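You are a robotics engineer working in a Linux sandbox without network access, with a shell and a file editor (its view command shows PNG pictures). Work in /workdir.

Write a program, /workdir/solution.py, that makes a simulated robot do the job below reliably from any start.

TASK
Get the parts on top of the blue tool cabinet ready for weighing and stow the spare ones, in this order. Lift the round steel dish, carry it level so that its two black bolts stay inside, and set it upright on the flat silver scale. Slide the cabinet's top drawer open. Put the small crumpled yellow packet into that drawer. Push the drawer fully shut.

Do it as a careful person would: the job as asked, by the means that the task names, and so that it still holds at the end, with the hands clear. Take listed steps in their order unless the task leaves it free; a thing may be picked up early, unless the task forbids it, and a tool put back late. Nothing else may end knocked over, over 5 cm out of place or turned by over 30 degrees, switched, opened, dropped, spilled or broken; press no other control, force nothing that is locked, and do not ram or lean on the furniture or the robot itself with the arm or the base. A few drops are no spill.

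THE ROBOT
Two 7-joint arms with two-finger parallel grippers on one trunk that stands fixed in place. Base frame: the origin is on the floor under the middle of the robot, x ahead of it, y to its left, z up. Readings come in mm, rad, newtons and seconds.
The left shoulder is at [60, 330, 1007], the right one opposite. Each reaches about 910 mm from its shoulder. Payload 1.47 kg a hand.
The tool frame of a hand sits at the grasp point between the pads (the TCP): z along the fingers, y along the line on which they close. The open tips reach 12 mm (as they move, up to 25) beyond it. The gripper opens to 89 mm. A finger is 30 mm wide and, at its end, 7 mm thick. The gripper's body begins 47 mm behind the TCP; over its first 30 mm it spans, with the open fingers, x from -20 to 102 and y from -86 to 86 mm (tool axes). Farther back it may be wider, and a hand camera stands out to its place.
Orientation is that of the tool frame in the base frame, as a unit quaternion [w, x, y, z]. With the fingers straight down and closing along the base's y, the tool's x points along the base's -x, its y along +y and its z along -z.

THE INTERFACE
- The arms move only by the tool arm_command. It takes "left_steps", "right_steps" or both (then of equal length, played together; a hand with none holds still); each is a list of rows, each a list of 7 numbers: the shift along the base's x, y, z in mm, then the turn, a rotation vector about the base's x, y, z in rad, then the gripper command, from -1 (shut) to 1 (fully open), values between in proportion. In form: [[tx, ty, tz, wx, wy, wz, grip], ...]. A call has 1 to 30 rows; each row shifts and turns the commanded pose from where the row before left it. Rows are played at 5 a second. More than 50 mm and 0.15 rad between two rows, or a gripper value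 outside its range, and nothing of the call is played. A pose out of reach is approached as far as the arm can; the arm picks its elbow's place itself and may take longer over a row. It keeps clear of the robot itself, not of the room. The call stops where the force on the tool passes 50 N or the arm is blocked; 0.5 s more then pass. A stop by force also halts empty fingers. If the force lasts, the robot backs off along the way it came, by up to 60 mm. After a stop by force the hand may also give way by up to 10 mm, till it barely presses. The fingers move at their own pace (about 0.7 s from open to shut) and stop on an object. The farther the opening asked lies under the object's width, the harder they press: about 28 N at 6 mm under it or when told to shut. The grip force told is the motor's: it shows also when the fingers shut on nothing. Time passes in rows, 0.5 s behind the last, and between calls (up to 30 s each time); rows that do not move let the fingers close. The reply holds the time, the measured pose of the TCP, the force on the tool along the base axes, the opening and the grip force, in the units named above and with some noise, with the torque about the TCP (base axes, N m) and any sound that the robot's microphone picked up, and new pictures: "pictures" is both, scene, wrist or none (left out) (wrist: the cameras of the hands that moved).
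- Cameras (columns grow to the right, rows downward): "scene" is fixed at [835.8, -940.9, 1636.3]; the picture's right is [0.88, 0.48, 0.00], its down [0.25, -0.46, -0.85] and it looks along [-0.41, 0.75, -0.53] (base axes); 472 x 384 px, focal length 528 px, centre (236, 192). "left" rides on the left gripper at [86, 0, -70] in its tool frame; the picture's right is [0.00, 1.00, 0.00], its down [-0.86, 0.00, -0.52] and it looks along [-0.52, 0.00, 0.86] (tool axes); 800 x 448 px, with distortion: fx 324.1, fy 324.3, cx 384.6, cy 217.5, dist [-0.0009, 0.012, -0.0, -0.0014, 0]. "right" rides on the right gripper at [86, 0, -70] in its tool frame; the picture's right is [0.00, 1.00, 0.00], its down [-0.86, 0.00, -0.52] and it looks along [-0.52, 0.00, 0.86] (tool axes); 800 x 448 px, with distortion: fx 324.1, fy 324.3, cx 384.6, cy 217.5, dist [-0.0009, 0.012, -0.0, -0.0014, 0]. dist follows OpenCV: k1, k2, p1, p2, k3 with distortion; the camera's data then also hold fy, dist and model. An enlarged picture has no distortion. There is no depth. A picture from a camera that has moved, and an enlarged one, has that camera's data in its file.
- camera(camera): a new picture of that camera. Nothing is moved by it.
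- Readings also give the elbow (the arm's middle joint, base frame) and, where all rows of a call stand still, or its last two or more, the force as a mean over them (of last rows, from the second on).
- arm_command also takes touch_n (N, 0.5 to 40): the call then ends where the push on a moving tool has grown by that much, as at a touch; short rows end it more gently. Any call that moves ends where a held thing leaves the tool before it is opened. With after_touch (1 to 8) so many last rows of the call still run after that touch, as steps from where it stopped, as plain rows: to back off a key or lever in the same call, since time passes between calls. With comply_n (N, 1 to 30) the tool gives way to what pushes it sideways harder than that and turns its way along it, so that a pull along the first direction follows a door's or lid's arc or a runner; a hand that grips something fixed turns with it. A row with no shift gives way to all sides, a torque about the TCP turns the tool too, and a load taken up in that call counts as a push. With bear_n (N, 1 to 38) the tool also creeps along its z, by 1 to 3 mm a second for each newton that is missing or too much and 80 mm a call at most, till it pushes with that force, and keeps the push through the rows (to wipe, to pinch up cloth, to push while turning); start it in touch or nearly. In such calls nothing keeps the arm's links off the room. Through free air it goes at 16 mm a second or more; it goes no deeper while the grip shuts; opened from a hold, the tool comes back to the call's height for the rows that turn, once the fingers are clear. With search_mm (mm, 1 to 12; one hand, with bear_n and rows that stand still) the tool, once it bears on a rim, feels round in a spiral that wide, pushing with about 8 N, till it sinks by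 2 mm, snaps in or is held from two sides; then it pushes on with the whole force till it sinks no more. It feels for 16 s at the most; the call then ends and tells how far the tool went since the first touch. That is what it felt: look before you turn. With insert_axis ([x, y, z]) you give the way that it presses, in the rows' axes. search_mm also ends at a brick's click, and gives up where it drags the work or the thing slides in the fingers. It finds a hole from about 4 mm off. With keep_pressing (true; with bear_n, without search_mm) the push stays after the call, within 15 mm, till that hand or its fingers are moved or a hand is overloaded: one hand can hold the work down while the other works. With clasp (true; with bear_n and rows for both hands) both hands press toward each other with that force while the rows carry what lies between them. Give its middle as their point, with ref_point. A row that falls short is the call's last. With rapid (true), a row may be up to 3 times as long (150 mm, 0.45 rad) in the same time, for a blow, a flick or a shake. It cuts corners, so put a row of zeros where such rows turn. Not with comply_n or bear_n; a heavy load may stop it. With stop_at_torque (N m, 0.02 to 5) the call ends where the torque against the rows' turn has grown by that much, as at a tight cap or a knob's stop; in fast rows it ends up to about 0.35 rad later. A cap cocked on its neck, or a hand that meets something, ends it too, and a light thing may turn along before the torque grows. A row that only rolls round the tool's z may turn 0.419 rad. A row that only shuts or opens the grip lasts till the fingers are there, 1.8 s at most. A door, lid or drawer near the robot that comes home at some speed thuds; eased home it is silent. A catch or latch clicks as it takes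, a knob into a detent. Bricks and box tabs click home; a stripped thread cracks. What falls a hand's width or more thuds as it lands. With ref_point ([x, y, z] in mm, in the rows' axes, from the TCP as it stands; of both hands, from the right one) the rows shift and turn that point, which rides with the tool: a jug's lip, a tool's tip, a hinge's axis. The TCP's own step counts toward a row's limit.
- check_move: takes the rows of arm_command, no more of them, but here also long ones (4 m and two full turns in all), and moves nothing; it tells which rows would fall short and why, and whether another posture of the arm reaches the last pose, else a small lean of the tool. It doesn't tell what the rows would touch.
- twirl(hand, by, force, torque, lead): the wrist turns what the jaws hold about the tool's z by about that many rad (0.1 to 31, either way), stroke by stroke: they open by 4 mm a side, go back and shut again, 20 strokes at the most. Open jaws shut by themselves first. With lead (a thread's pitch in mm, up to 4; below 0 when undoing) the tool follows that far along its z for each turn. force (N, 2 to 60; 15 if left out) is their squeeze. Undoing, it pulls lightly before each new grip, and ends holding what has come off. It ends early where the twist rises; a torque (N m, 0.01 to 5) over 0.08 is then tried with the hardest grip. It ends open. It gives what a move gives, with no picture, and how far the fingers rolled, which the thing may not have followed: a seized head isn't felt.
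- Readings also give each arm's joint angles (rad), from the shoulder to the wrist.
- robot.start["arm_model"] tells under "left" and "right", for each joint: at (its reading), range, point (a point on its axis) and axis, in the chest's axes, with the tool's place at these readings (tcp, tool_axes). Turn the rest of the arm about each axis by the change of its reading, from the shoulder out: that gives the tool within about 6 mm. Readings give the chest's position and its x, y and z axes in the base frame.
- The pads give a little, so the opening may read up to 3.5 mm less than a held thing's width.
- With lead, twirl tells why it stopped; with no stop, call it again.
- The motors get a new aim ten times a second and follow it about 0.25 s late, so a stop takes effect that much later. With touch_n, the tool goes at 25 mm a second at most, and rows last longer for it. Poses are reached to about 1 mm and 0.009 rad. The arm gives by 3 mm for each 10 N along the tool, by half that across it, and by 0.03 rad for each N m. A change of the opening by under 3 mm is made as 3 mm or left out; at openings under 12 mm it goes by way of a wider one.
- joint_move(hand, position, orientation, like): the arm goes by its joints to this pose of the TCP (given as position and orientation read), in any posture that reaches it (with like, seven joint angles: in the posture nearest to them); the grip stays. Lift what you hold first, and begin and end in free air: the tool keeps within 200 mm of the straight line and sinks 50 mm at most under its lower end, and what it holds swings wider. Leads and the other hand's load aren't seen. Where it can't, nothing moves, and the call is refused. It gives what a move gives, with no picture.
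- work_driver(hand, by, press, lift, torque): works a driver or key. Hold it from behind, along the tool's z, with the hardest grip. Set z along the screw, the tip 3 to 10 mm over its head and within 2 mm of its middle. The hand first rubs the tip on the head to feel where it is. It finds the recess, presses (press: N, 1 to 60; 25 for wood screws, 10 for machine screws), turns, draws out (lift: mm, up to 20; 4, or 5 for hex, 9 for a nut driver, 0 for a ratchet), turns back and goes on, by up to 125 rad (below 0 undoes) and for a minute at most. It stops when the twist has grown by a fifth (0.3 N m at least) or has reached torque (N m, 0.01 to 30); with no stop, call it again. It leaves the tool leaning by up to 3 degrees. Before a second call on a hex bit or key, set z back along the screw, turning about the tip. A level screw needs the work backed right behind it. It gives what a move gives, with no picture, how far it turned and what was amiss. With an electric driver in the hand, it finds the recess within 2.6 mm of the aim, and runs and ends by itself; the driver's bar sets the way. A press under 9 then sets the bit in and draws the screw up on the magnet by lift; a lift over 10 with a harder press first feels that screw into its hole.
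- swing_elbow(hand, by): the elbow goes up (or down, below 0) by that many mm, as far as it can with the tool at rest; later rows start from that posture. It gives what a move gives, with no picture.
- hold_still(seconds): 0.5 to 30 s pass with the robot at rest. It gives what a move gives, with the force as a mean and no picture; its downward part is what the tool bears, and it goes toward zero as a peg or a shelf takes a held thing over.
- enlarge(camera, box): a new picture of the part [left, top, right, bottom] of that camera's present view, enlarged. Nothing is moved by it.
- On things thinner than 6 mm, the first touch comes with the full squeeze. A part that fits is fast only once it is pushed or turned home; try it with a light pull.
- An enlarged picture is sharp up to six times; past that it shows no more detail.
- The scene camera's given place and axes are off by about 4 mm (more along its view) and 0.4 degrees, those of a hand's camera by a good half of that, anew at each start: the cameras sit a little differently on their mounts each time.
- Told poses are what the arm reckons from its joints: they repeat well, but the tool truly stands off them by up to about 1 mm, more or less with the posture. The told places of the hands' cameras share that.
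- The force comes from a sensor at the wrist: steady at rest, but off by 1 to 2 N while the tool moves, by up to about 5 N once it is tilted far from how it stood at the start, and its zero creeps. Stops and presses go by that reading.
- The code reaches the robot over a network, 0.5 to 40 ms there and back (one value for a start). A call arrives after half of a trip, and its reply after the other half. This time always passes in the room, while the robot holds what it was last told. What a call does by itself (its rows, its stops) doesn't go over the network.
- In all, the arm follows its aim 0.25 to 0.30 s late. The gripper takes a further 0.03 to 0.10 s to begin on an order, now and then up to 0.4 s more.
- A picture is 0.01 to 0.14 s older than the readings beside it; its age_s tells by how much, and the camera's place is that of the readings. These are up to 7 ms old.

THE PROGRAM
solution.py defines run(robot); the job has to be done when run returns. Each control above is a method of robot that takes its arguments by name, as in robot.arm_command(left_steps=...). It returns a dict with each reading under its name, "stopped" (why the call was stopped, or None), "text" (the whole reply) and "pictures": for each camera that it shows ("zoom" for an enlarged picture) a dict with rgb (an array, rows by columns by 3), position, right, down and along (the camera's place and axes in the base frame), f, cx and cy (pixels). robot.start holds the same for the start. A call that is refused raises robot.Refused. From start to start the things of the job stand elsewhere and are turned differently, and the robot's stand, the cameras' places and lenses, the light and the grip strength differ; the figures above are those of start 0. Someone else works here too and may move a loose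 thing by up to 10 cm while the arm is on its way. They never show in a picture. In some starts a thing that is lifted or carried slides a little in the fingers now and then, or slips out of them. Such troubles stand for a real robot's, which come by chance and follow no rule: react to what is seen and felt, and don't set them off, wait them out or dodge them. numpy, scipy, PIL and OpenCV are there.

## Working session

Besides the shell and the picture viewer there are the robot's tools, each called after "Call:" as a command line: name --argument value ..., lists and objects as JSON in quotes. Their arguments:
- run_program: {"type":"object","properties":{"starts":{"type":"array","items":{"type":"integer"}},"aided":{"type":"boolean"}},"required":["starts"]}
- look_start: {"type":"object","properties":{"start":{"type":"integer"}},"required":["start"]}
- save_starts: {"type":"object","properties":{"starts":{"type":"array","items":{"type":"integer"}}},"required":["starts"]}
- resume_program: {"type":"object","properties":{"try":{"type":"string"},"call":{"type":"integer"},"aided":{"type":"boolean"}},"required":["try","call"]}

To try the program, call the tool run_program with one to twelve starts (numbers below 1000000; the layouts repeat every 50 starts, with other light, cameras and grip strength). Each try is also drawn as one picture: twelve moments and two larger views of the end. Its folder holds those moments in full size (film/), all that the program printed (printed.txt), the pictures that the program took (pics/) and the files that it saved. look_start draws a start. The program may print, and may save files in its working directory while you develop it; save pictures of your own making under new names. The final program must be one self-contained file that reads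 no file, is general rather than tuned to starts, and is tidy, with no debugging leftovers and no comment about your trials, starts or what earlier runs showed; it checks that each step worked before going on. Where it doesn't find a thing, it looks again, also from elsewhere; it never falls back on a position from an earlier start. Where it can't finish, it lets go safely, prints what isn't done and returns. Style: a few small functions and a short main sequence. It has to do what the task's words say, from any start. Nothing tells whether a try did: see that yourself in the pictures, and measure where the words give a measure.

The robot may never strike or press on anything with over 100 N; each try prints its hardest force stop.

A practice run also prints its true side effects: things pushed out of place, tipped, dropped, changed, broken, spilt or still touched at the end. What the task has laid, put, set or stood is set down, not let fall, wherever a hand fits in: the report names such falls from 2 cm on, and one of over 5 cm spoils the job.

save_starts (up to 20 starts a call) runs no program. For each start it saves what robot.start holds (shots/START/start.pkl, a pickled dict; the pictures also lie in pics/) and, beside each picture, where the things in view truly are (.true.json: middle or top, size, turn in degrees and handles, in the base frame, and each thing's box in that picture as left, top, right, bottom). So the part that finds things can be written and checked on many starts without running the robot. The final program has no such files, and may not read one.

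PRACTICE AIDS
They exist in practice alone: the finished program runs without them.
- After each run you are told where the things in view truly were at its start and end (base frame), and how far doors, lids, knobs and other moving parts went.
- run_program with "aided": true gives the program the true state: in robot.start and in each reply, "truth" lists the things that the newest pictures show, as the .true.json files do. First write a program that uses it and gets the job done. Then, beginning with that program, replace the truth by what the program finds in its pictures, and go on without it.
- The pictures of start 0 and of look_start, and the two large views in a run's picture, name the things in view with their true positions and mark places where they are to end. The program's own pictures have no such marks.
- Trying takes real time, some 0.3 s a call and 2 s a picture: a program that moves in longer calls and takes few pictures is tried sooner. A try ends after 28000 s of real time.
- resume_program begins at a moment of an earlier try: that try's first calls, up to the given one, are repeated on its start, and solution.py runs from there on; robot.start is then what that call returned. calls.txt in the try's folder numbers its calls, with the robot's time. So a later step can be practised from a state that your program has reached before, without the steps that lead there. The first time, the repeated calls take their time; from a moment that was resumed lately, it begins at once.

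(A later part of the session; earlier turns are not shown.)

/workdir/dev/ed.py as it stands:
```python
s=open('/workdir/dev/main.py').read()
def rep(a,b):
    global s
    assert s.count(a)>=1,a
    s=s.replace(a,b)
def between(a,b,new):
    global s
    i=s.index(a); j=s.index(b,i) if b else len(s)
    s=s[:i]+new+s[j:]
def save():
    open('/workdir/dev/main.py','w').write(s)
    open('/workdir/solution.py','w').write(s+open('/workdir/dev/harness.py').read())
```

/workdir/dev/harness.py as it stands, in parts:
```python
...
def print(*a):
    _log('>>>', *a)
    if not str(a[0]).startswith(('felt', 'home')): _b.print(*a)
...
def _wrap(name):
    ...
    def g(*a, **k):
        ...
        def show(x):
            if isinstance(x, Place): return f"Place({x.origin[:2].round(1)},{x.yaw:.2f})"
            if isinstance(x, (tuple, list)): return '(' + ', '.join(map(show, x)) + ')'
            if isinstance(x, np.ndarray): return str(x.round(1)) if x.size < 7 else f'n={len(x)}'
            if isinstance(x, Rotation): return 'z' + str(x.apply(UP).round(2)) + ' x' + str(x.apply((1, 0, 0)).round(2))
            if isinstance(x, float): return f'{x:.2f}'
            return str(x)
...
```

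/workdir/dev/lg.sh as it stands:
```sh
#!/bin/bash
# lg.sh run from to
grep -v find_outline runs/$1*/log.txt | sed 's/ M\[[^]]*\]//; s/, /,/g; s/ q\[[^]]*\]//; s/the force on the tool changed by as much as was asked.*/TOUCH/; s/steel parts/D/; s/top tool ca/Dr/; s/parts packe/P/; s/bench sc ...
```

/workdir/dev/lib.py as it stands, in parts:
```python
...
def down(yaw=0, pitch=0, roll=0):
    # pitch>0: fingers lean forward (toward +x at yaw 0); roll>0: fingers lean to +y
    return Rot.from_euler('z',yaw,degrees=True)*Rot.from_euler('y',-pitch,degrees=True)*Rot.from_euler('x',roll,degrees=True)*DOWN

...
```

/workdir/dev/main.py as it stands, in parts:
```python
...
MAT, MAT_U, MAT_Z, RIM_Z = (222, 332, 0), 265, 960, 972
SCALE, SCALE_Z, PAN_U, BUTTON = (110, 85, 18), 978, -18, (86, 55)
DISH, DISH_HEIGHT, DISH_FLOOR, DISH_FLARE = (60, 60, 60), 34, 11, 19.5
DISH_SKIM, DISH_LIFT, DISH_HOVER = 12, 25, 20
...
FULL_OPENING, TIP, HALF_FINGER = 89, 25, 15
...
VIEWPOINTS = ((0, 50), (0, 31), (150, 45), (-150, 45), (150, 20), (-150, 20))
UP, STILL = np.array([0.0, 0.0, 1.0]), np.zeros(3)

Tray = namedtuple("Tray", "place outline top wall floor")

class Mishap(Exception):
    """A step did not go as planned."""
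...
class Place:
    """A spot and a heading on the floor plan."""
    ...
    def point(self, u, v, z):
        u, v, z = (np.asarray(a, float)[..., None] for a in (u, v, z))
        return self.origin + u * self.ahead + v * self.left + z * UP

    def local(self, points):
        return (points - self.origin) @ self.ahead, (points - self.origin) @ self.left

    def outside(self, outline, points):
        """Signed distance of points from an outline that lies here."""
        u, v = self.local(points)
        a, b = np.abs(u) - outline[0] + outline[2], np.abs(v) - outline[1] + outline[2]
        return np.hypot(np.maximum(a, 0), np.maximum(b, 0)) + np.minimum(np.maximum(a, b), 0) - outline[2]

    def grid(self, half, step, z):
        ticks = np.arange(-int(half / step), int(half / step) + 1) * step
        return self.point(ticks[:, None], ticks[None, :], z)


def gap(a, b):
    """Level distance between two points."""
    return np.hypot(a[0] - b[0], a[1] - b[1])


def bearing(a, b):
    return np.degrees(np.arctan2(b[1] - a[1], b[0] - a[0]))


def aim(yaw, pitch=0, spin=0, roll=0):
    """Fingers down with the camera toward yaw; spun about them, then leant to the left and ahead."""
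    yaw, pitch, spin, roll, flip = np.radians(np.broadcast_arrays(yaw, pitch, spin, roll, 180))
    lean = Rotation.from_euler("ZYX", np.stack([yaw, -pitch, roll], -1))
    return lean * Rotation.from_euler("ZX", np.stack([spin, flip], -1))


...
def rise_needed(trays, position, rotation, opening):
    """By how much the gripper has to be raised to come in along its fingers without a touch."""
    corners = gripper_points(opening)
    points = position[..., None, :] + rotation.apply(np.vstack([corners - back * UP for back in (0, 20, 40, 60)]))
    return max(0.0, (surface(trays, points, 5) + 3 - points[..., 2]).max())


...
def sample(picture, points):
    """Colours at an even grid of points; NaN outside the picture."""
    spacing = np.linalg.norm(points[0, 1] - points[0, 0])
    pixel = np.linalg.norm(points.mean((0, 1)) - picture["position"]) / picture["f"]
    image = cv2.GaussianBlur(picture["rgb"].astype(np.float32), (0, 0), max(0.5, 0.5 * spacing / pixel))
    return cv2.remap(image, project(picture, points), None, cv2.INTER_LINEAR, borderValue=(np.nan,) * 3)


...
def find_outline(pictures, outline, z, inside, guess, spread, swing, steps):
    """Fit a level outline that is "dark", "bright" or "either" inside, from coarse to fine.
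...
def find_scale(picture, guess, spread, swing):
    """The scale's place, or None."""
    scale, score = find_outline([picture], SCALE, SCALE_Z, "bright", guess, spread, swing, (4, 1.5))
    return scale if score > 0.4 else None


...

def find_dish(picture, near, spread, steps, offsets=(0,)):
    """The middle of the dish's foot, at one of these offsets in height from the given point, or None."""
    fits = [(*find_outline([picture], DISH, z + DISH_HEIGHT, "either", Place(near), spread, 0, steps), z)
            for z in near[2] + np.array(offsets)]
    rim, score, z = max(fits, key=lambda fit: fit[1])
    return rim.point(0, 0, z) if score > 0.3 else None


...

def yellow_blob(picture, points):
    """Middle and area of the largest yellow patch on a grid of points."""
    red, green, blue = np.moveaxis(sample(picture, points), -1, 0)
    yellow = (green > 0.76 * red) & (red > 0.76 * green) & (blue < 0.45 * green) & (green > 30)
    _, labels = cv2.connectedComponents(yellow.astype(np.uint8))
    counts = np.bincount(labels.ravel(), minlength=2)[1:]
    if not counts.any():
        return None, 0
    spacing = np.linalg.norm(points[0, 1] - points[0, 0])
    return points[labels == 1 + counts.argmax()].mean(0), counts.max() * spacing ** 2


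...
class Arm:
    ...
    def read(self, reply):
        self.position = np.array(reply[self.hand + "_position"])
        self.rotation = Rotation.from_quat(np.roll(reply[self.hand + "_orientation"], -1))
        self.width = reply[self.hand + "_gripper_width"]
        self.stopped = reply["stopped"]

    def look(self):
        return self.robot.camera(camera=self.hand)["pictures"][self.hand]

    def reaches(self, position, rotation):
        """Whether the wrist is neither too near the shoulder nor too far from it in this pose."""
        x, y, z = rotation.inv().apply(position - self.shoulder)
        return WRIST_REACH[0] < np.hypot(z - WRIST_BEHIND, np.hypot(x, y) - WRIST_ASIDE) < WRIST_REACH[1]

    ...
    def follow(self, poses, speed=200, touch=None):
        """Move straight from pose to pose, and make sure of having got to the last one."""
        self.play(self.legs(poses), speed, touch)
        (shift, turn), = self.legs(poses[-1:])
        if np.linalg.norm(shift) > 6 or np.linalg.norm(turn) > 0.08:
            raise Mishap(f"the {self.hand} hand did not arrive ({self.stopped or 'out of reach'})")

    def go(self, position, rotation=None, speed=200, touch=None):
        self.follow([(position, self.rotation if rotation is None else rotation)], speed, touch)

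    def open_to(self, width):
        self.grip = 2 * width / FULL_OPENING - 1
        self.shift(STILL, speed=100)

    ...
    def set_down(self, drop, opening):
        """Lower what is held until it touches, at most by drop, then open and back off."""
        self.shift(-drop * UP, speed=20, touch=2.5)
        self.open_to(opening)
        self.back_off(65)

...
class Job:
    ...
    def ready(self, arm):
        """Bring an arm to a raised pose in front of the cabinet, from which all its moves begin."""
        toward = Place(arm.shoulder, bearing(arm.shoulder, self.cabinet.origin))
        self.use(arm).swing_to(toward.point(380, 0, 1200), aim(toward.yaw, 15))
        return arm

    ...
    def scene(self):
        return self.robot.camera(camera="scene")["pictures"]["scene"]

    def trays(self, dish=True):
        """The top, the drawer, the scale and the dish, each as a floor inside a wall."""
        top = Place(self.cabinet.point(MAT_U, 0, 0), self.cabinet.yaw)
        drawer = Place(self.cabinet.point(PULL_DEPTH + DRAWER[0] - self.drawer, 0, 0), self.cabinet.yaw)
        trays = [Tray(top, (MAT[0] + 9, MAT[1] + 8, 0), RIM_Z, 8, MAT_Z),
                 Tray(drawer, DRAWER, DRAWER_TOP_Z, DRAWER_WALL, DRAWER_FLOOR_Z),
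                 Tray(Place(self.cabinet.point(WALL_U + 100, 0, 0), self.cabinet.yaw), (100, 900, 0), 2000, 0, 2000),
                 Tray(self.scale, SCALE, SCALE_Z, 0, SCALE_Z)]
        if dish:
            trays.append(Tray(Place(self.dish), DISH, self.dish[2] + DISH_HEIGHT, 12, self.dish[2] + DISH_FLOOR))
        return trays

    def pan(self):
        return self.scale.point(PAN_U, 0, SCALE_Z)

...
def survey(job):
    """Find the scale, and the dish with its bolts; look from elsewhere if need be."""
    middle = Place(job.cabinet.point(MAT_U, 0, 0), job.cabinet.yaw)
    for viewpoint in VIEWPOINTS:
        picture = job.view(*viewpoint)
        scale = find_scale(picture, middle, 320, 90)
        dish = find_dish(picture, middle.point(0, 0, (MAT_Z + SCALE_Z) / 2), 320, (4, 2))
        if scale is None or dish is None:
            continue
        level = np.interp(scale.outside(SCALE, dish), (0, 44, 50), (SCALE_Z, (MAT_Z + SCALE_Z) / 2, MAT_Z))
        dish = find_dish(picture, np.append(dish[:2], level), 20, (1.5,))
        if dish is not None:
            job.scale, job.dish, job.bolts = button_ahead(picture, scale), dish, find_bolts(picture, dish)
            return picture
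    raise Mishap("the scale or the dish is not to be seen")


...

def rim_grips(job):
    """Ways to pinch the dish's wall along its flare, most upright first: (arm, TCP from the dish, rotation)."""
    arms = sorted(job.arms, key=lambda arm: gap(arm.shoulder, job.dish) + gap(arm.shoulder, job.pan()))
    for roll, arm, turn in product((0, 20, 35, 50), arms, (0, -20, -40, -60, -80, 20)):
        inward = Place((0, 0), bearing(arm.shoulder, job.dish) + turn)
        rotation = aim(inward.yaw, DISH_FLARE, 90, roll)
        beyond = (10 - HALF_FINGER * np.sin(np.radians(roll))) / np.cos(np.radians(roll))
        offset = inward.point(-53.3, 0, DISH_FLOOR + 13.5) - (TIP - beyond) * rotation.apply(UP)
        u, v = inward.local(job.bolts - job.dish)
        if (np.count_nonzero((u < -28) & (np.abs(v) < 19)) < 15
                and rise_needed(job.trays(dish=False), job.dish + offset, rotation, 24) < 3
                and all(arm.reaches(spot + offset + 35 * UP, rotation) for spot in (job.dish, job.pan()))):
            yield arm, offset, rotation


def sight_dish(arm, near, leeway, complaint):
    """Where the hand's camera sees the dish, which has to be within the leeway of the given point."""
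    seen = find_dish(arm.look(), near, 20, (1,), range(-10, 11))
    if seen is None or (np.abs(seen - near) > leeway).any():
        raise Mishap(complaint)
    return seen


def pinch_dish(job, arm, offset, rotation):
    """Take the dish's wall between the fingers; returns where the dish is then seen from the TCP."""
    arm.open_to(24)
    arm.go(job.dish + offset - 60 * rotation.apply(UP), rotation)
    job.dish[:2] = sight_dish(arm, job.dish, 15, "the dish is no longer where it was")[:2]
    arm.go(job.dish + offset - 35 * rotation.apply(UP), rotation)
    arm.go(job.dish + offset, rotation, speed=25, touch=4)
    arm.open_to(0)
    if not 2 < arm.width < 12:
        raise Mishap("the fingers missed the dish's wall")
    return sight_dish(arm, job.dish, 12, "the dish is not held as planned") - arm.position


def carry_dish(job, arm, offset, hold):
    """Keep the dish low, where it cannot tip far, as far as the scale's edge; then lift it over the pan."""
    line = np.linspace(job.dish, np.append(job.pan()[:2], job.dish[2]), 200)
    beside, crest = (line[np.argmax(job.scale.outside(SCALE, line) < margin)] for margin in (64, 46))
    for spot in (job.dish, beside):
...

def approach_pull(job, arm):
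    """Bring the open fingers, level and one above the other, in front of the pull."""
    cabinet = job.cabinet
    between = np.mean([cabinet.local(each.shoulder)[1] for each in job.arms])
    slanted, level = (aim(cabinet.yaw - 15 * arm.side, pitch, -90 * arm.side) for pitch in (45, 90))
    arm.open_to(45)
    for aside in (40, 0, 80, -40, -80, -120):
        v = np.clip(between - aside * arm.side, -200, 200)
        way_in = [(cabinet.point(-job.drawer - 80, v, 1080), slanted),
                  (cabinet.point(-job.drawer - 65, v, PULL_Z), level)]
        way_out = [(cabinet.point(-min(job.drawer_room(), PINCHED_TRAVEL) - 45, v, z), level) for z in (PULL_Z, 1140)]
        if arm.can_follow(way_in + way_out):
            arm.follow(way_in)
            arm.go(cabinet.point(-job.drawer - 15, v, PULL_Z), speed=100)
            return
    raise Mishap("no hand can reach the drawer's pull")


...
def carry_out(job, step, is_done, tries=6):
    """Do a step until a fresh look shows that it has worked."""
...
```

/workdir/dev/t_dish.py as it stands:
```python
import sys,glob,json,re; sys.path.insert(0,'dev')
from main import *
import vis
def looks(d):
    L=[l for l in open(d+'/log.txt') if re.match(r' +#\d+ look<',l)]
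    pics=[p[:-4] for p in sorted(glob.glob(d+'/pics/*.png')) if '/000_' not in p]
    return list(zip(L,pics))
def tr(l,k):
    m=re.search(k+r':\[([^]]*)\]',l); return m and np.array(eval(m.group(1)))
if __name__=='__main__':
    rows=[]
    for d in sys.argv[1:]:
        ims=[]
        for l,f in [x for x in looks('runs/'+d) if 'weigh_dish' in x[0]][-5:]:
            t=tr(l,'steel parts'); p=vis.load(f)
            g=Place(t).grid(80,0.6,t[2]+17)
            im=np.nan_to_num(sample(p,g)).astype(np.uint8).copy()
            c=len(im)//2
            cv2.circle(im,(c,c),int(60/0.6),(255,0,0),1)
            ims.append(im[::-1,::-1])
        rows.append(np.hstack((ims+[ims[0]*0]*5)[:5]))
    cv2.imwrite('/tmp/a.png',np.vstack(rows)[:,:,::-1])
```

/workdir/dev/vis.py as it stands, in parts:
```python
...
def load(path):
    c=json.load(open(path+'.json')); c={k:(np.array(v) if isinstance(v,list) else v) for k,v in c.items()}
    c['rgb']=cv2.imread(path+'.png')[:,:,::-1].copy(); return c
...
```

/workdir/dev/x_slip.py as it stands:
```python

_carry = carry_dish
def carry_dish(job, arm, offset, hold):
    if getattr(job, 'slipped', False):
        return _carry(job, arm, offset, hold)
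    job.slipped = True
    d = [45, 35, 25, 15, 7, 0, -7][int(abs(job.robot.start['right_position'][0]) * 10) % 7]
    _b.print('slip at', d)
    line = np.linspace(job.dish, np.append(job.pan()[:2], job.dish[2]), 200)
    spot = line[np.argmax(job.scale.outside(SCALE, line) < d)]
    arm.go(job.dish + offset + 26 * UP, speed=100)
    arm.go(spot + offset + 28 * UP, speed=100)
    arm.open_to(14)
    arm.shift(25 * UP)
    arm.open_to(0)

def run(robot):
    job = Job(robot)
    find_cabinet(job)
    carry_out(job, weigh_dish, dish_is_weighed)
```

```bash
cd /workdir; for s in 12 13 15 16 17 19 20 21; do echo "== $s"; dev/lg.sh 017_start$s 17 34 150 | grep -A3 'look<view' | head -4| tr '\n' ' ' | sed 's/Dr:.*S:/S:/'; echo; done; python3 - <<'E'
import sys; sys.path.insert(0,'dev')
from t_dish import *
ims=[]
for s in (12,19,21):
    L=looks(f'runs/017_start{s}')
    a=[f for l,f in L if 'view<survey' in l][1]; b=[f for l,f in L if 'sight' in l][2]
    ims.append(np.hstack([cv2.imread(a+'.png'),cv2.imread(b+'.png')]))
cv2.imwrite('/tmp/a.png',np.vstack(ims))
E
```

```text
== 12
#24 look<view<survey D:[640.0,-130.0,987.0]/19 S:[645.0,-20.0,969.0] = find_scale Place([644.  -18.5],0.22) = find_dish [ 639. -129.  969.] = find_dish [ 637.5 -127.5  972.8] 
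== 13
#24 look<view<survey D:[646.0,-43.0,981.0]/8 S:[644.0,80.0,969.0] = find_scale Place([646.5  76.5],0.00) = find_dish [646. -48. 969.] = find_dish [646.  -48.  969.9] 
== 15
#24 look<view<survey D:[648.0,30.0,990.0]/25 S:[653.0,130.0,969.0] = find_scale Place([653.  130.5],-0.22) = find_dish [649.5  30.  969. ] = find_dish [646.5  19.5 974.8] 
== 16
#24 look<view<survey D:[664.0,-105.0,980.0]/6 S:[664.0,30.0,969.0] = find_scale Place([664.5  26.5],0.00) = find_dish [ 662. -110.  969.] = find_dish [ 665.  -111.5  960. ] 
== 17
#25 look<view<survey D:[658.0,13.0,986.0]/17 S:[661.0,130.0,969.0] = find_scale Place([660.5 133. ],0.29) = find_dish [658.5  15.  969. ] = find_dish [655.5  15.  971.3] 
== 19
#24 look<view<survey D:[708.0,39.0,994.0]/34 S:[715.0,130.0,969.0] = find_scale Place([712.5 129. ],0.00) = find_dish [708.  45. 969.] = find_dish [702.   46.5 978. ] 
== 20
#24 look<view<survey D:[711.0,-14.0,992.0]/30 S:[717.0,80.0,969.0] = find_scale Place([714.   78.5],0.19) = find_dish [712. -23. 969.] = find_dish [706.  -29.  974.6] 
== 21
#24 look<view<survey D:[643.0,-69.0,990.0]/26 S:[644.0,30.0,969.0] = find_scale Place([643.  33.],-0.40) = find_dish [642.5 -75.5 969. ] = find_dish [641.  -66.5 973.2] Traceback (most recent call last):
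  File "<stdin>", line 7, in <module>
    return _nx.concatenate(arrs, 1, dtype=dtype, casting=casting)
           ~~~~~~~~~~~~~~~^^^^^^^^^^^^^^^^^^^^^^^^^^^^^^^^^^^^^^^
ValueError: all the input array dimensions except for the concatenation axis must match exactly, but along dimension 0, the array at index 0 has size 448 and the array at index 1 has size 384
```

View /tmp/a.png

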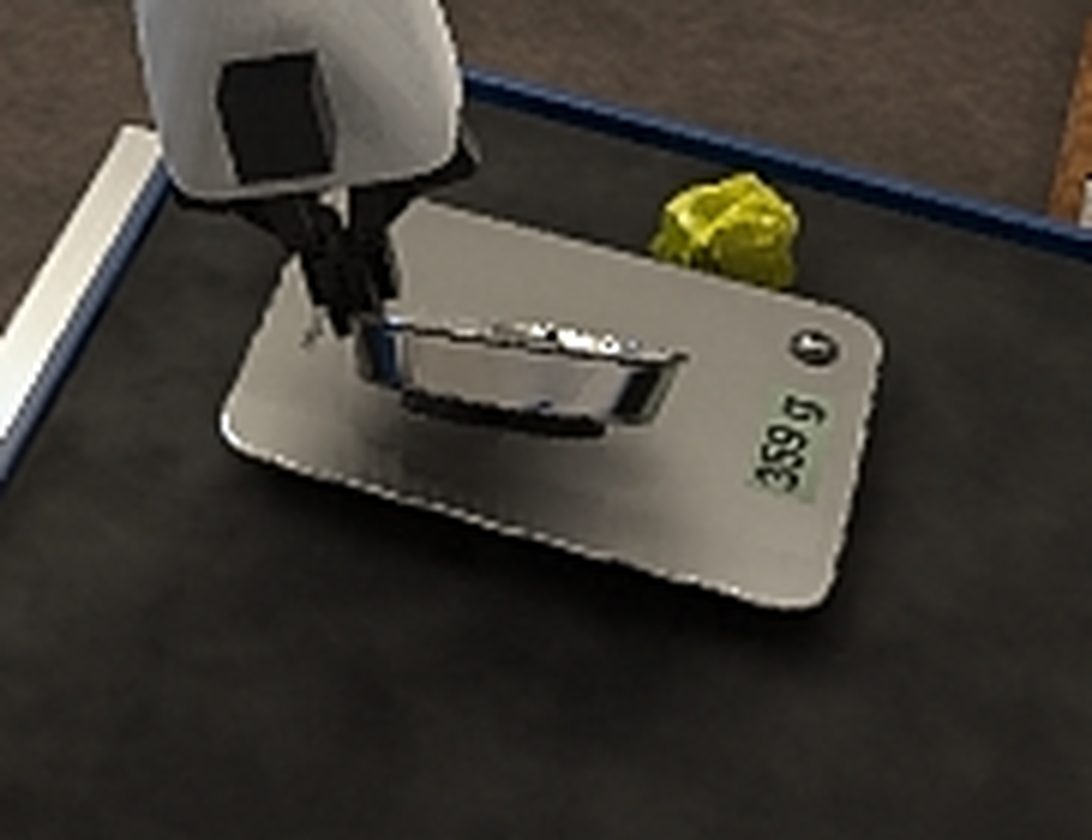

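```bash
cd /workdir/dev; sed -i "s/re.match(r' +#\\\\d+ look<',l)/re.match(r' +#\\\\d+ (look|scene)<',l)/" t_dish.py; grep -n "re.match" t_dish.py; python3 - <<'E'
from ed import *
rep('DISH, DISH_HEIGHT, DISH_FLOOR, DISH_FLARE = (60, 60, 60), 34, 11, 19.5','DISH, DISH_HEIGHT, DISH_FLOOR, DISH_FOOT, DISH_FLARE = (60, 60, 60), 34, 11, 35, 19.5')
rep('UP, STILL = np.array([0.0, 0.0, 1.0]), np.zeros(3)','UP, STILL, LEVEL = np.array([0.0, 0.0, 1.0]), np.zeros(3), Rotation.identity()')
rep('''Tray = namedtuple("Tray", "place outline top wall floor")''','''Dish = namedtuple("Dish", "foot lean")
Tray = namedtuple("Tray", "place outline top wall floor")''')
between('def find_dish(', 'def yellow_blob(', '''def seen_from(dish, picture):
    """The picture with its camera's place and axes in the dish's own frame."""
    axes = {axis: dish.lean.inv().apply(picture[axis]) for axis in ("right", "down", "along")}
    return {**picture, **axes, "position": dish.lean.inv().apply(picture["position"] - dish.foot)}


def find_dish(picture, guesses, spread, steps):
    """The guess at the dish that fits its rim best once shifted sideways, or None."""
    fits = [(*find_outline([seen_from(guess, picture)], DISH, DISH_HEIGHT, "either", Place((0, 0)), spread, 0, steps),
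             guess) for guess in guesses]
    rim, score, (foot, lean) = max(fits, key=lambda fit: fit[1])
    return Dish(foot + lean.apply(rim.origin) * (1, 1, 0), lean) if score > 0.3 else None


def dish_seats(scale, near):
    """How a dish can rest near a point: flat on the mat or the scale, or leaning on the scale's edge."""
    distance, *beside = scale.outside(SCALE, near + np.eye(4, 3, -1))
    edge = np.cross(UP, beside - distance)
    seats = [(MAT_Z, 0)] * int(distance > 35) + [(SCALE_Z, 0)] * int(distance < 20)
    if -15 < distance < 62:
        seats += [(MAT_Z + DISH_FOOT * np.sin(tilt), tilt) for tilt in np.radians(range(6, 37, 3))]
    return [Dish(np.append(near[:2], z), Rotation.from_rotvec(tilt * edge)) for z, tilt in seats]


def find_bolts(picture, dish):
    """Points of the dish's own frame, 1 mm apart, at which something black lies on its floor."""
    points = Place((0, 0)).grid(46, 1, DISH_FLOOR + 6)
    shade = sample(seen_from(dish, picture), points).mean(-1)
    floor = np.hypot(points[..., 0], points[..., 1]) < 46
    return points[floor & (shade < 0.4 * np.nanpercentile(shade[floor], 70))]


''')
between('''        dish = find_dish(picture, middle.point''','''        if dish is not None:
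            job.scale''','''        dish = find_dish(picture, [Dish(middle.point(0, 0, (MAT_Z + SCALE_Z) / 2), LEVEL)], 320, (4, 2))
        for spread in (20, 6):
            dish = scale and dish and find_dish(picture, dish_seats(scale, dish.foot), spread, (1.5,))
''')
rep('''    def trays(self, dish=True):''','''    def trays(self, with_dish=True):''')
rep('''        if dish:
            trays.append(Tray(Place(self.dish), DISH, self.dish[2] + DISH_HEIGHT, 12, self.dish[2] + DISH_FLOOR))
''','''        if with_dish:
            foot = self.dish.foot
            trays.append(Tray(Place(foot), DISH, foot[2] + DISH_HEIGHT, 12, foot[2] + DISH_FLOOR))
''')
between('def rim_grips(','def approach_pull(','''def rim_grips(job):
    """Ways to pinch the dish's wall along its flare, most upright first: (arm, TCP, rotation) in the dish's frame."""
    foot, lean = job.dish
    arms = sorted(job.arms, key=lambda arm: gap(arm.shoulder, foot) + gap(arm.shoulder, job.pan()))
    for roll, arm, turn in product((0, 20, 35, 50), arms, (0, -20, -40, -60, -80, 20)):
        inward = Place((0, 0), bearing(arm.shoulder, foot) + turn)
        rotation = aim(inward.yaw, DISH_FLARE, 90, roll)
        beyond = (10 - HALF_FINGER * np.sin(np.radians(roll))) / np.cos(np.radians(roll))
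        offset = inward.point(-53.3, 0, DISH_FLOOR + 13.5) - (TIP - beyond) * rotation.apply(UP)
        u, v = inward.local(job.bolts)
        if (np.count_nonzero((u < -28) & (np.abs(v) < 19)) < 15
                and rise_needed(job.trays(with_dish=False), foot + lean.apply(offset), lean * rotation, 24) < 3
                and arm.reaches(foot + lean.apply(offset) + 35 * UP, lean * rotation)
                and arm.reaches(job.pan() + offset + 35 * UP, rotation)):
            yield arm, offset, rotation


def sight_dish(arm, expected, leeway, complaint):
    """Where the hand's camera sees the dish's foot, which has to be within the leeway of where it is expected."""
    guesses = [expected._replace(foot=expected.foot + z * UP) for z in range(-10, 11)]
    seen = find_dish(arm.look(), guesses, 20, (1,))
    if seen is None or (np.abs(seen.foot - expected.foot) > leeway).any():
        raise Mishap(complaint)
    return seen.foot


def pinch_dish(job, arm, offset, rotation):
    """Take the dish's wall between the fingers, after a close look at it."""
    foot, lean = job.dish
    offset, rotation = lean.apply(offset), lean * rotation
    arm.open_to(24)
    arm.go(foot + offset - 60 * rotation.apply(UP), rotation)
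    foot[:2] = sight_dish(arm, job.dish, 15, "the dish is no longer where it was")[:2]
    arm.go(foot + offset - 35 * rotation.apply(UP), rotation)
    arm.go(foot + offset, rotation, speed=25, touch=4)
    arm.open_to(0)
    if not 2 < arm.width < 12:
        raise Mishap("the fingers missed the dish's wall")


def carry_dish(job, arm, offset, rotation):
    """Keep the dish low, where it cannot tip far, as far as the scale's edge; then lift it over the pan."""
    line = np.linspace(job.dish.foot, np.append(job.pan()[:2], job.dish.foot[2]), 200)
    distances, sag = job.scale.outside(SCALE, line), 0
    if distances[0] > 55:
        hold = sight_dish(arm, job.dish, 12, "the dish is not held as planned") - arm.position
        for spot in (line[0], line[np.argmax(distances < 64)]):
            arm.go(spot + offset + DISH_SKIM * UP, rotation, speed=100)
            expected = Dish(arm.position + hold, LEVEL)
            sag = max(0, (expected.foot - sight_dish(arm, expected, 6, "the dish slid in the fingers"))[2])
    way = (line[np.argmax(distances < 46)] + DISH_LIFT * UP, job.pan() + DISH_HOVER * UP)
    arm.follow([(spot + offset + sag * UP, rotation) for spot in way], speed=100)


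def weigh_dish(job):
    """Take the dish to the scale's pan, which the fixed camera keeps an eye on, and set it down."""
    arm, offset, rotation = next(rim_grips(job), (None,) * 3)
    if arm is None:
        raise Mishap("no hand can carry the dish to the scale")
    before = find_scale(job.scene(), job.scale, 40, 5)
    pinch_dish(job, job.ready(arm), offset, rotation)
    carry_dish(job, arm, offset, rotation)
    now = before and find_scale(job.scene(), before, 110, 30)
    if now and gap(now.origin, before.origin) > 15:
        job.scale = Place(job.scale.origin + now.origin - before.origin, job.scale.yaw + now.yaw - before.yaw)
        arm.go(job.pan() + offset + DISH_HOVER * UP, speed=100)
    if arm.width < 2:
        raise Mishap("the dish slipped out")
    arm.set_down(DISH_HOVER + 30, 24)


def dish_is_weighed(job):
    survey(job)
    return gap(job.dish.foot, job.pan()) < 18


''')
save()
E
cat > t_lean.py <<'E'
import sys,time; sys.path.insert(0,'/workdir/dev')
from t_dish import *
for d in sorted(glob.glob('/workdir/runs/'+sys.argv[1]+'*')):
    L=[x for x in looks(d) if 'view<survey' in x[0]][1:3]
    for l,f in L:
        p=vis.load(f); t=tr(l,'steel parts'); s=tr(l,'bench scale'); tilt=re.search(r'steel parts:\[[^]]*\](/\d+)?',l).group(1)
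        t0=time.time()
        scale=find_scale(p,Place(s,0),40,10)
        dish=find_dish(p,[Dish(np.array([730,-50,969.]),LEVEL)],320,(4,2))
        for spread in (20,6): dish=dish and find_dish(p,dish_seats(scale,dish.foot),spread,(1.5,))
        print(d[-7:],tilt,'found',dish and (np.degrees(dish.lean.magnitude()).round(),(dish.foot+dish.lean.apply(17*UP)-t).round(),len(find_bolts(p,dish))),'%.1fs'%(time.time()-t0))
E
python3 t_lean.py 017
```

```text
5:    L=[l for l in open(d+'/log.txt') if re.match(r' +#\d+ (look|scene)<',l)]
start12 /19 found (np.float64(18.0), array([-0.,  1., -0.]), 1038) 0.6s
start12 /19 found (np.float64(21.0), array([-2.,  2.,  1.]), 999) 0.6s
start13 /8 found (np.float64(9.0), array([ 2., -3.,  1.]), 915) 0.6s
start13 None found (np.float64(0.0), array([-3., -6.,  0.]), 840) 0.4s
start15 /25 found (np.float64(24.0), array([ 2., -2., -0.]), 967) 0.9s
start15 /25 found (np.float64(24.0), array([ 0., -0., -0.]), 967) 0.8s
start16 /6 found (np.float64(6.0), array([-0., -4.,  1.]), 1228) 0.8s
start16 /6 found (np.float64(6.0), array([ 0., -5.,  1.]), 1183) 0.8s
start17 /17 found (np.float64(18.0), array([2., 1., 1.]), 1046) 0.8s
start17 /17 found (np.float64(18.0), array([2., 1., 1.]), 925) 0.8s
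start19 /34 found (np.float64(33.0), array([-3.,  0., -1.]), 1097) 0.8s
start19 /34 found (np.float64(33.0), array([-3.,  0., -1.]), 1084) 0.8s
start20 /30 found (np.float64(27.0), array([-2., -1., -1.]), 1243) 0.9s
start20 /30 found (np.float64(30.0), array([-4., -2.,  0.]), 1270) 0.7s
start21 /26 found (np.float64(21.0), array([-0.,  1., -2.]), 1069) 0.8s
start21 /26 found (np.float64(27.0), array([-0.,  1.,  1.]), 1067) 0.8s
```

```bash
cd /workdir; python3 - <<'E'
s=open('dev/x_slip.py').read()
s=s.replace('offset, hold','offset, rotation').replace('np.linspace(job.dish, np.append(job.pan()[:2], job.dish[2]), 200)','np.linspace(job.dish.foot, np.append(job.pan()[:2], job.dish.foot[2]), 200)').replace('job.dish + offset','job.dish.foot + offset')
s=s.replace("    carry_out(job, weigh_dish, dish_is_weighed)","    try:\n        carry_out(job, weigh_dish, dish_is_weighed)\n    except Mishap as m:\n        print('NOT DONE', m)")
open('dev/x_slip.py','w').write(s)
h=open('dev/harness.py').read()
h=h.replace("            if isinstance(x, (tuple, list)):","            if isinstance(x, Dish): return f'{x.foot.round(1)}/{np.degrees(x.lean.magnitude()):.0f}'\n            if isinstance(x, (tuple, list)):")
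open('dev/harness.py','w').write(h)
E
cat dev/main.py dev/x_slip.py dev/harness.py > solution.py
```

```text
(no output)
```

Call:
run_program --starts '[12,15,16,17,19,20,21,58]' --aided true

```text
start 12: the program ran to its end; ended at 62 s after 40 calls; force stops 0; side effects: none; picture: runs/018_start12/film.png
truly, at the start (base frame, mm): steel parts dish middle [662.0, -230.0, 977.0], turned 90.0 degrees; bench scale pan top [627.0, -20.0, 978.0], turned 90.0 degrees; top tool cabinet drawer middle [669.0, -150.0, 872.0], slid to 0.0 (shut 0.0, open 375.0); parts packet middle [661.0, 112.0, 979.0], turned -7.0 degrees; black bolt middle [651.0, -241.0, 978.0], turned 92.0 degrees; bench scale middle [645.0, -20.0, 969.0], turned 90.0 degrees
truly, at the end (base frame, mm): steel parts dish middle [627.0, -20.0, 995.0], turned 79.0 degrees; bench scale pan top [627.0, -20.0, 978.0], turned 90.0 degrees; top tool cabinet drawer middle [669.0, -150.0, 872.0], slid to 0.0 (shut 0.0, open 375.0); parts packet middle [661.0, 112.0, 979.0], turned -7.0 degrees; black bolt middle [632.0, -50.0, 996.0], turned 42.0 degrees; black bolt middle [652.0, -50.0, 996.0], turned 38.0 degrees; bench scale middle [645.0, -20.0, 969.0], turned 90.0 degrees
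truly, parts that move: top tool cabinet drawer slides from 0 (shut) to 375 (open) mm: 0 at the start, 0 to 0 on the way, 0 at the end; bench scale tare button slides from 0 (shut) to 2 (open) mm: -0 at the start, -0 to -0 on the way, -0 at the end; second tool cabinet drawer slides from 0 (shut) to 375 (open) mm: 0 at the start, 0 to 0 on the way, 0 at the end; third tool cabinet drawer slides from 0 (shut) to 375 (open) mm: 0 at the start, 0 to 0 on the way, 0 at the end; fourth tool cabinet drawer slides from 0 (shut) to 375 (open) mm: 0 at the start, 0 to 0 on the way, 0 at the end
slip at 25
Trying again: the dish slipped out.

start 15: the program ran to its end; ended at 86 s after 58 calls; force stops 0; side effects: none; picture: runs/018_start15/film.png
truly, at the start (base frame, mm): steel parts dish middle [673.0, -80.0, 977.0], turned 90.0 degrees; bench scale pan top [635.0, 130.0, 978.0], turned 90.0 degrees; top tool cabinet drawer middle [669.0, 0.0, 872.0], slid to 0.0 (shut 0.0, open 375.0); parts packet middle [718.0, 304.0, 979.0], turned 36.0 degrees; bench scale middle [653.0, 130.0, 969.0], turned 90.0 degrees
truly, at the end (base frame, mm): steel parts dish middle [635.0, 130.0, 995.0], turned 90.0 degrees; bench scale pan top [635.0, 130.0, 978.0], turned 90.0 degrees; top tool cabinet drawer middle [669.0, 0.0, 872.0], slid to 0.0 (shut 0.0, open 375.0); parts packet middle [718.0, 304.0, 979.0], turned 36.0 degrees; black bolt middle [630.0, 105.0, 996.0], turned 77.0 degrees; black bolt middle [642.0, 109.0, 996.0], turned 81.0 degrees; bench scale middle [653.0, 130.0, 969.0], turned 90.0 degrees
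truly, parts that move: top tool cabinet drawer slides from 0 (shut) to 375 (open) mm: 0 at the start, 0 to 0 on the way, 0 at the end; bench scale tare button slides from 0 (shut) to 2 (open) mm: -0 at the start, -0 to -0 on the way, -0 at the end; second tool cabinet drawer slides from 0 (shut) to 375 (open) mm: 0 at the start, 0 to 0 on the way, 0 at the end; third tool cabinet drawer slides from 0 (shut) to 375 (open) mm: 0 at the start, 0 to 0 on the way, 0 at the end; fourth tool cabinet drawer slides from 0 (shut) to 375 (open) mm: 0 at the start, 0 to 0 on the way, 0 at the end
slip at 15
Trying again: the dish slipped out.

start 16: the program ran to its end; ended at 60 s after 40 calls; force stops 0; side effects: none; picture: runs/018_start16/film.png
truly, at the start (base frame, mm): steel parts dish middle [684.0, -180.0, 977.0], turned 90.0 degrees; bench scale pan top [646.0, 30.0, 978.0], turned 90.0 degrees; top tool cabinet drawer middle [669.0, -100.0, 872.0], slid to 0.0 (shut 0.0, open 375.0); parts packet middle [639.0, 165.0, 979.0], turned 59.0 degrees; black bolt middle [673.0, -191.0, 978.0], turned 92.0 degrees; black bolt middle [684.0, -167.0, 978.0], turned 92.0 degrees; bench scale middle [664.0, 30.0, 969.0], turned 90.0 degrees; bench scale tare button middle [750.0, 85.0, 979.0], slid to -0.0 (shut 0.0, open 2.0)
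truly, at the end (base frame, mm): steel parts dish middle [646.0, 29.0, 995.0], turned 87.0 degrees; bench scale pan top [646.0, 30.0, 978.0], turned 90.0 degrees; top tool cabinet drawer middle [669.0, -100.0, 872.0], slid to 0.0 (shut 0.0, open 375.0); parts packet middle [639.0, 165.0, 979.0], turned 59.0 degrees; black bolt middle [643.0, 15.0, 996.0], turned 92.0 degrees; black bolt middle [665.0, 23.0, 996.0], turned 86.0 degrees; bench scale middle [664.0, 30.0, 969.0], turned 90.0 degrees
truly, parts that move: top tool cabinet drawer slides from 0 (shut) to 375 (open) mm: 0 at the start, 0 to 0 on the way, 0 at the end; bench scale tare button slides from 0 (shut) to 2 (open) mm: -0 at the start, -0 to -0 on the way, -0 at the end; second tool cabinet drawer slides from 0 (shut) to 375 (open) mm: 0 at the start, 0 to 0 on the way, 0 at the end; third tool cabinet drawer slides from 0 (shut) to 375 (open) mm: 0 at the start, 0 to 0 on the way, 0 at the end; fourth tool cabinet drawer slides from 0 (shut) to 375 (open) mm: 0 at the start, 0 to 0 on the way, 0 at the end
slip at 45
Trying again: the dish slipped out.

start 17: the program ran to its end; ended at 64 s after 41 calls; force stops 0; side effects: none; picture: runs/018_start17/film.png
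truly, at the start (base frame, mm): steel parts dish middle [681.0, -80.0, 977.0], turned 90.0 degrees; bench scale pan top [643.0, 130.0, 978.0], turned 90.0 degrees; top tool cabinet drawer middle [669.0, 0.0, 872.0], slid to 0.0 (shut 0.0, open 375.0); parts packet middle [732.0, 277.0, 979.0], turned 86.0 degrees; bench scale middle [661.0, 130.0, 969.0], turned 90.0 degrees
truly, at the end (base frame, mm): steel parts dish middle [641.0, 134.0, 995.0], turned 87.0 degrees; bench scale pan top [643.0, 130.0, 978.0], turned 90.0 degrees; top tool cabinet drawer middle [669.0, 0.0, 872.0], slid to 0.0 (shut 0.0, open 375.0); parts packet middle [732.0, 277.0, 979.0], turned 86.0 degrees; black bolt middle [637.0, 109.0, 996.0], turned 76.0 degrees; black bolt middle [650.0, 111.0, 996.0], turned 78.0 degrees; bench scale middle [661.0, 130.0, 969.0], turned 90.0 degrees
truly, parts that move: top tool cabinet drawer slides from 0 (shut) to 375 (open) mm: 0 at the start, 0 to 0 on the way, 0 at the end; bench scale tare button slides from 0 (shut) to 2 (open) mm: -0 at the start, -0 to -0 on the way, -0 at the end; second tool cabinet drawer slides from 0 (shut) to 375 (open) mm: 0 at the start, 0 to 0 on the way, 0 at the end; third tool cabinet drawer slides from 0 (shut) to 375 (open) mm: 0 at the start, 0 to 0 on the way, 0 at the end; fourth tool cabinet drawer slides from 0 (shut) to 375 (open) mm: 0 at the start, 0 to 0 on the way, 0 at the end
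slip at 35
Trying again: the dish slipped out.

start 19: the program ran to its end; ended at 63 s after 40 calls; force stops 0; side effects: none; picture: runs/018_start19/film.png
truly, at the start (base frame, mm): steel parts dish middle [735.0, -80.0, 977.0], turned 90.0 degrees; bench scale pan top [697.0, 130.0, 978.0], turned 90.0 degrees; top tool cabinet drawer middle [669.0, 0.0, 872.0], slid to 0.0 (shut 0.0, open 375.0); parts packet middle [875.0, 182.0, 979.0], turned 174.0 degrees; bench scale middle [715.0, 130.0, 969.0], turned 90.0 degrees
truly, at the end (base frame, mm): steel parts dish middle [695.0, 131.0, 995.0], turned 91.0 degrees; bench scale pan top [697.0, 130.0, 978.0], turned 90.0 degrees; top tool cabinet drawer middle [669.0, 0.0, 872.0], slid to 0.0 (shut 0.0, open 375.0); parts packet middle [875.0, 182.0, 979.0], turned 174.0 degrees; black bolt middle [700.0, 104.0, 996.0], turned 70.0 degrees; black bolt middle [712.0, 108.0, 996.0], turned 76.0 degrees; bench scale middle [715.0, 130.0, 969.0], turned 90.0 degrees
truly, parts that move: top tool cabinet drawer slides from 0 (shut) to 375 (open) mm: 0 at the start, 0 to 0 on the way, 0 at the end; bench scale tare button slides from 0 (shut) to 2 (open) mm: -0 at the start, -0 to -0 on the way, -0 at the end; second tool cabinet drawer slides from 0 (shut) to 375 (open) mm: 0 at the start, 0 to 0 on the way, 0 at the end; third tool cabinet drawer slides from 0 (shut) to 375 (open) mm: 0 at the start, 0 to 0 on the way, 0 at the end; fourth tool cabinet drawer slides from 0 (shut) to 375 (open) mm: 0 at the start, 0 to 0 on the way, 0 at the end
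slip at 0
Trying again: the dish slipped out.

start 20: the program ran to its end; ended at 63 s after 40 calls; force stops 0; side effects: none; picture: runs/018_start20/film.png
truly, at the start (base frame, mm): steel parts dish middle [737.0, -130.0, 977.0], turned 90.0 degrees; bench scale pan top [699.0, 80.0, 978.0], turned 90.0 degrees; top tool cabinet drawer middle [669.0, -50.0, 872.0], slid to 0.0 (shut 0.0, open 375.0); parts packet middle [613.0, 229.0, 979.0], turned -61.0 degrees; black bolt middle [726.0, -141.0, 978.0], turned 92.0 degrees; black bolt middle [737.0, -117.0, 978.0], turned 92.0 degrees
truly, at the end (base frame, mm): steel parts dish middle [696.0, 77.0, 995.0], turned 84.0 degrees; bench scale pan top [699.0, 80.0, 978.0], turned 90.0 degrees; top tool cabinet drawer middle [669.0, -50.0, 872.0], slid to 0.0 (shut 0.0, open 375.0); parts packet middle [613.0, 229.0, 979.0], turned -61.0 degrees; black bolt middle [695.0, 50.0, 996.0], turned 67.0 degrees; black bolt middle [715.0, 49.0, 996.0], turned 49.0 degrees; bench scale middle [717.0, 80.0, 969.0], turned 90.0 degrees
truly, parts that move: top tool cabinet drawer slides from 0 (shut) to 375 (open) mm: 0 at the start, 0 to 0 on the way, 0 at the end; second tool cabinet drawer slides from 0 (shut) to 375 (open) mm: 0 at the start, 0 to 0 on the way, 0 at the end; bench scale tare button slides from 0 (shut) to 2 (open) mm: -0 at the start, -0 to -0 on the way, -0 at the end; third tool cabinet drawer slides from 0 (shut) to 375 (open) mm: 0 at the start, 0 to 0 on the way, 0 at the end; fourth tool cabinet drawer slides from 0 (shut) to 375 (open) mm: 0 at the start, 0 to 0 on the way, 0 at the end
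slip at 0
Trying again: the dish slipped out.

start 21: the program ran to its end; ended at 60 s after 40 calls; force stops 0; side effects: none; picture: runs/018_start21/film.png
truly, at the start (base frame, mm): steel parts dish middle [663.0, -180.0, 977.0], turned 90.0 degrees; bench scale pan top [626.0, 30.0, 978.0], turned 90.0 degrees; top tool cabinet drawer middle [669.0, -100.0, 872.0], slid to 0.0 (shut 0.0, open 375.0); parts packet middle [802.0, 92.0, 979.0], turned -51.0 degrees; bench scale middle [644.0, 30.0, 969.0], turned 90.0 degrees; bench scale tare button middle [730.0, 85.0, 979.0], slid to -0.0 (shut 0.0, open 2.0)
truly, at the end (base frame, mm): steel parts dish middle [626.0, 49.0, 995.0], turned 80.0 degrees; bench scale pan top [626.0, 48.0, 978.0], turned 90.0 degrees; top tool cabinet drawer middle [669.0, -100.0, 872.0], slid to 0.0 (shut 0.0, open 375.0); parts packet middle [802.0, 92.0, 979.0], turned -51.0 degrees; black bolt middle [618.0, 39.0, 996.0], turned 85.0 degrees; black bolt middle [639.0, 50.0, 996.0], turned 77.0 degrees; bench scale middle [644.0, 48.0, 969.0], turned 90.0 degrees
truly, parts that move: top tool cabinet drawer slides from 0 (shut) to 375 (open) mm: 0 at the start, 0 to 0 on the way, 0 at the end; bench scale tare button slides from 0 (shut) to 2 (open) mm: -0 at the start, -0 to -0 on the way, -0 at the end; second tool cabinet drawer slides from 0 (shut) to 375 (open) mm: 0 at the start, 0 to 0 on the way, 0 at the end; third tool cabinet drawer slides from 0 (shut) to 375 (open) mm: 0 at the start, 0 to 0 on the way, 0 at the end; fourth tool cabinet drawer slides from 0 (shut) to 375 (open) mm: 0 at the start, 0 to 0 on the way, 0 at the end
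slip at 15
Trying again: the dish slipped out.

start 58: the program ran to its end; ended at 58 s after 40 calls; force stops 0; side effects: none; picture: runs/018_start58/film.png
truly, at the start (base frame, mm): steel parts dish middle [526.0, 413.0, 977.0], turned 135.0 degrees; bench scale pan top [351.0, 535.0, 978.0], turned 135.0 degrees; top tool cabinet drawer middle [473.0, 473.0, 872.0], slid to 0.0 (shut 0.0, open 375.0); parts packet middle [337.0, 742.0, 979.0], turned 64.0 degrees; bench scale middle [363.0, 547.0, 969.0], turned 135.0 degrees; black bolt middle [517.0, 422.0, 978.0], turned 137.0 degrees; black bolt middle [527.0, 397.0, 978.0], turned 137.0 degrees; bench scale tare button middle [385.0, 647.0, 979.0], slid to -0.0 (shut 0.0, open 2.0)
truly, at the end (base frame, mm): steel parts dish middle [357.0, 527.0, 995.0], turned 126.0 degrees; bench scale pan top [351.0, 535.0, 978.0], turned 135.0 degrees; top tool cabinet drawer middle [473.0, 473.0, 872.0], slid to 0.0 (shut 0.0, open 375.0); parts packet middle [337.0, 742.0, 979.0], turned 64.0 degrees; black bolt middle [372.0, 507.0, 996.0], turned 108.0 degrees; black bolt middle [385.0, 517.0, 996.0], turned 102.0 degrees; bench scale middle [363.0, 547.0, 969.0], turned 135.0 degrees
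truly, parts that move: top tool cabinet drawer slides from 0 (shut) to 375 (open) mm: 0 at the start, 0 to 0 on the way, 0 at the end; bench scale tare button slides from 0 (shut) to 2 (open) mm: -0 at the start, -0 to -0 on the way, -0 at the end; second tool cabinet drawer slides from 0 (shut) to 375 (open) mm: 0 at the start, 0 to 0 on the way, 0 at the end; third tool cabinet drawer slides from 0 (shut) to 375 (open) mm: 0 at the start, 0 to 0 on the way, 0 at the end; fourth tool cabinet drawer slides from 0 (shut) to 375 (open) mm: 0 at the start, 0 to 0 on the way, 0 at the end
slip at 7
Trying again: the dish slipped out.
```

```bash
cd /workdir; dev/lg.sh 018_start21 24 37 140 | sed 's/Dr:.*S:/S:/'; echo; dev/lg.sh 018_start15 24 44 140| sed 's/Dr:.*S:/S:/'; grep -h 'scene<' runs/018*/log.txt | grep -o 'steel parts:[^ ]* [^ ]* [^ ]*' | awk 'NR%2==0' | tr '\n' ' '
```

```text
#24 scene<weigh_dish D:[644.0,-74.0,981.0]/8 S:[644.0,48.0,969.0]
= find_scale Place([653.5  42. ],-0.40)
#25 swing_to<ready<weigh_dish r t37.8 [396.5,-152.8,1199.8] F[-0.2,0.0,0.0] w88.8
#26 open_to<pinch_dish<weigh_dish r t39.2 [396.3,-152.6,1199.9] F[-0.1,-0.3,0.1] w24.1
#27 go<pinch_dish<weigh_dish r t42.5 [571.4,-117.5,1053.9] F[-0.3,-0.2,0.2] w24.1
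#28 look<sight_dish<pinch_dish D:[644.0,-74.0,981.0]/8 S:[644.0,48.0,969.0]
= find_dish [640.5 -72.6 966.5]/9
#29 go<pinch_dish<weigh_dish r t44.2 [576.3,-112.2,1032.6] F[-0.2,-0.3,-0.1] w24.1
#30 go<pinch_dish<weigh_dish r t46.3 [587.8,-101.0,999.7] F[-0.3,-0.4,0.3] w24.1
#31 open_to<pinch_dish<weigh_dish r t47.4 [587.9,-101.1,1000.2] F[0.1,-0.3,1.2] w4.8
#32 carry_dish<carry_dish<weigh_dish r t49.8 [571.4,28.0,1036.1] F[-0.4,-0.2,-1.8] w4.8
#33 scene<weigh_dish D:[626.0,50.0,1013.0]/1 S:[644.0,48.0,969.0]
= find_scale Place([653.5  41. ],-1.02)
#34 set_down<weigh_dish r t52.0 [571.5,27.1,1018.4] F[-0.4,-0.4,-1.2] w4.8 !! stopped in row 6 (right hand): TOUCH
#35 open_to<set_down<weigh_dish r t52.9 [571.5,27.2,1018.4] F[0.0,0.0,0.1] w24.1
#36 back_off<set_down<weigh_dish r t54.3 [552.2,18.3,1079.5] F[-0.2,0.1,-0.2] w24.1
#37 rise<use<view r t55.4 [550.8,17.7,1140.1] F[-0.4,0.1,0.2] w24.1

#24 scene<weigh_dish D:[648.0,30.0,990.0]/26 S:[653.0,130.0,969.0]
= find_scale Place([662.  130.5],-0.22)
#25 swing_to<ready<weigh_dish l t40.3 [366.1,104.5,1200.5] F[-0.2,-0.6,-0.1] w88.8
#26 open_to<pinch_dish<weigh_dish l t41.7 [365.9,104.0,1200.1] F[0.3,0.1,0.1] w23.8
#27 go<pinch_dish<weigh_dish l t45.2 [577.6,26.0,1076.7] F[0.1,-0.4,-0.1] w23.8
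#28 look<sight_dish<pinch_dish D:[648.0,30.0,990.0]/26 S:[653.0,130.0,969.0]
= find_dish [648.   39.7 976.9]/27
#29 go<pinch_dish<weigh_dish l t46.9 [585.3,34.8,1054.0] F[0.4,-0.4,0.1] w23.8
#30 go<pinch_dish<weigh_dish l t49.1 [595.3,45.9,1022.3] F[0.2,-0.3,-0.1] w23.8
#31 open_to<pinch_dish<weigh_dish l t50.1 [595.2,45.6,1022.0] F[0.0,-0.5,-0.4] w4.0
#32 carry_dish<carry_dish<weigh_dish l t52.5 [582.9,157.1,1036.8] F[0.8,-0.7,-1.7] w4.0
#33 scene<weigh_dish D:[636.0,131.0,1013.0]/2 S:[653.0,130.0,969.0]
= find_scale Place([635.5 129.5],0.20)
#34 go<weigh_dish l t54.0 [556.3,155.2,1036.0] F[0.3,-0.8,-2.1] w4.0
#35 set_down<weigh_dish l t55.8 [556.4,155.1,1019.8] F[0.1,-0.1,-1.3] w4.0 !! stopped in row 6 (left hand): TOUCH
#36 open_to<set_down<weigh_dish l t56.7 [556.5,155.1,1019.9] F[0.1,-0.2,0.1] w24.1
#37 back_off<set_down<weigh_dish l t58.1 [537.3,164.2,1080.8] F[0.5,-0.1,-0.4] w24.1
#38 rise<use<view l t59.2 [537.1,163.9,1140.5] F[0.6,-0.8,-0.3] w24.1
#39 swing_to<view<survey l t60.6 [456.0,0.9,1300.3] F[0.3,-1.0,0.7] w24.1
#40 open_to<view<survey l t62.0 [456.5,0.9,1300.0] F[0.3,-0.2,0.2] w88.4
#41 look<view<survey D:[609.0,129.0,995.0] S:[653.0,130.0,969.0]
= find_scale Place([653.  130.5],-0.22)
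= find_dish [613.5 132.  969. ]/0
= find_dish [610.5 129.  978. ]/0
= find_dish [610.5 129.  978. ]/0
= find_bolts n=847
#42 scene<weigh_dish D:[609.0,129.0,995.0] S:[653.0,130.0,969.0]
= find_scale Place([636. 132.],-0.22)
#43 swing_to<ready<weigh_dish l t65.3 [365.8,104.5,1200.5] F[-0.3,-0.5,0.0] w88.8
#44 open_to<pinch_dish<weigh_dish l t66.7 [366.0,104.3,1200.3] F[0.3,-0.4,0.3] w24.4
steel parts:[639.0, -130.0, 987.0]/19 steel parts:[627.0, -20.0, 1014.0]/2 steel parts:[648.0, 30.0, 990.0]/26 steel parts:[636.0, 131.0, 1013.0]/2 steel parts:[635.0, 129.0, 1013.0]/1 steel parts:[668.0, -100.0, 981.0]/7 steel parts:[647.0, 28.0, 1014.0]/4 steel parts:[657.0, 12.0, 986.0]/17 steel parts:[641.0, 135.0, 1009.0]/2 steel parts:[709.0, 36.0, 992.0]/31 steel parts:[694.0, 130.0, 1014.0]/2 steel parts:[710.0, -15.0, 991.0]/29 steel parts:[696.0, 77.0, 1017.0]/1 steel parts:[644.0, -74.0, 981.0]/8 steel parts:[626.0, 50.0, 1013.0]/1 steel parts:[431.0, 471.0, 989.0]/24 steel parts:[358.0, 528.0, 1012.0]/3 
```

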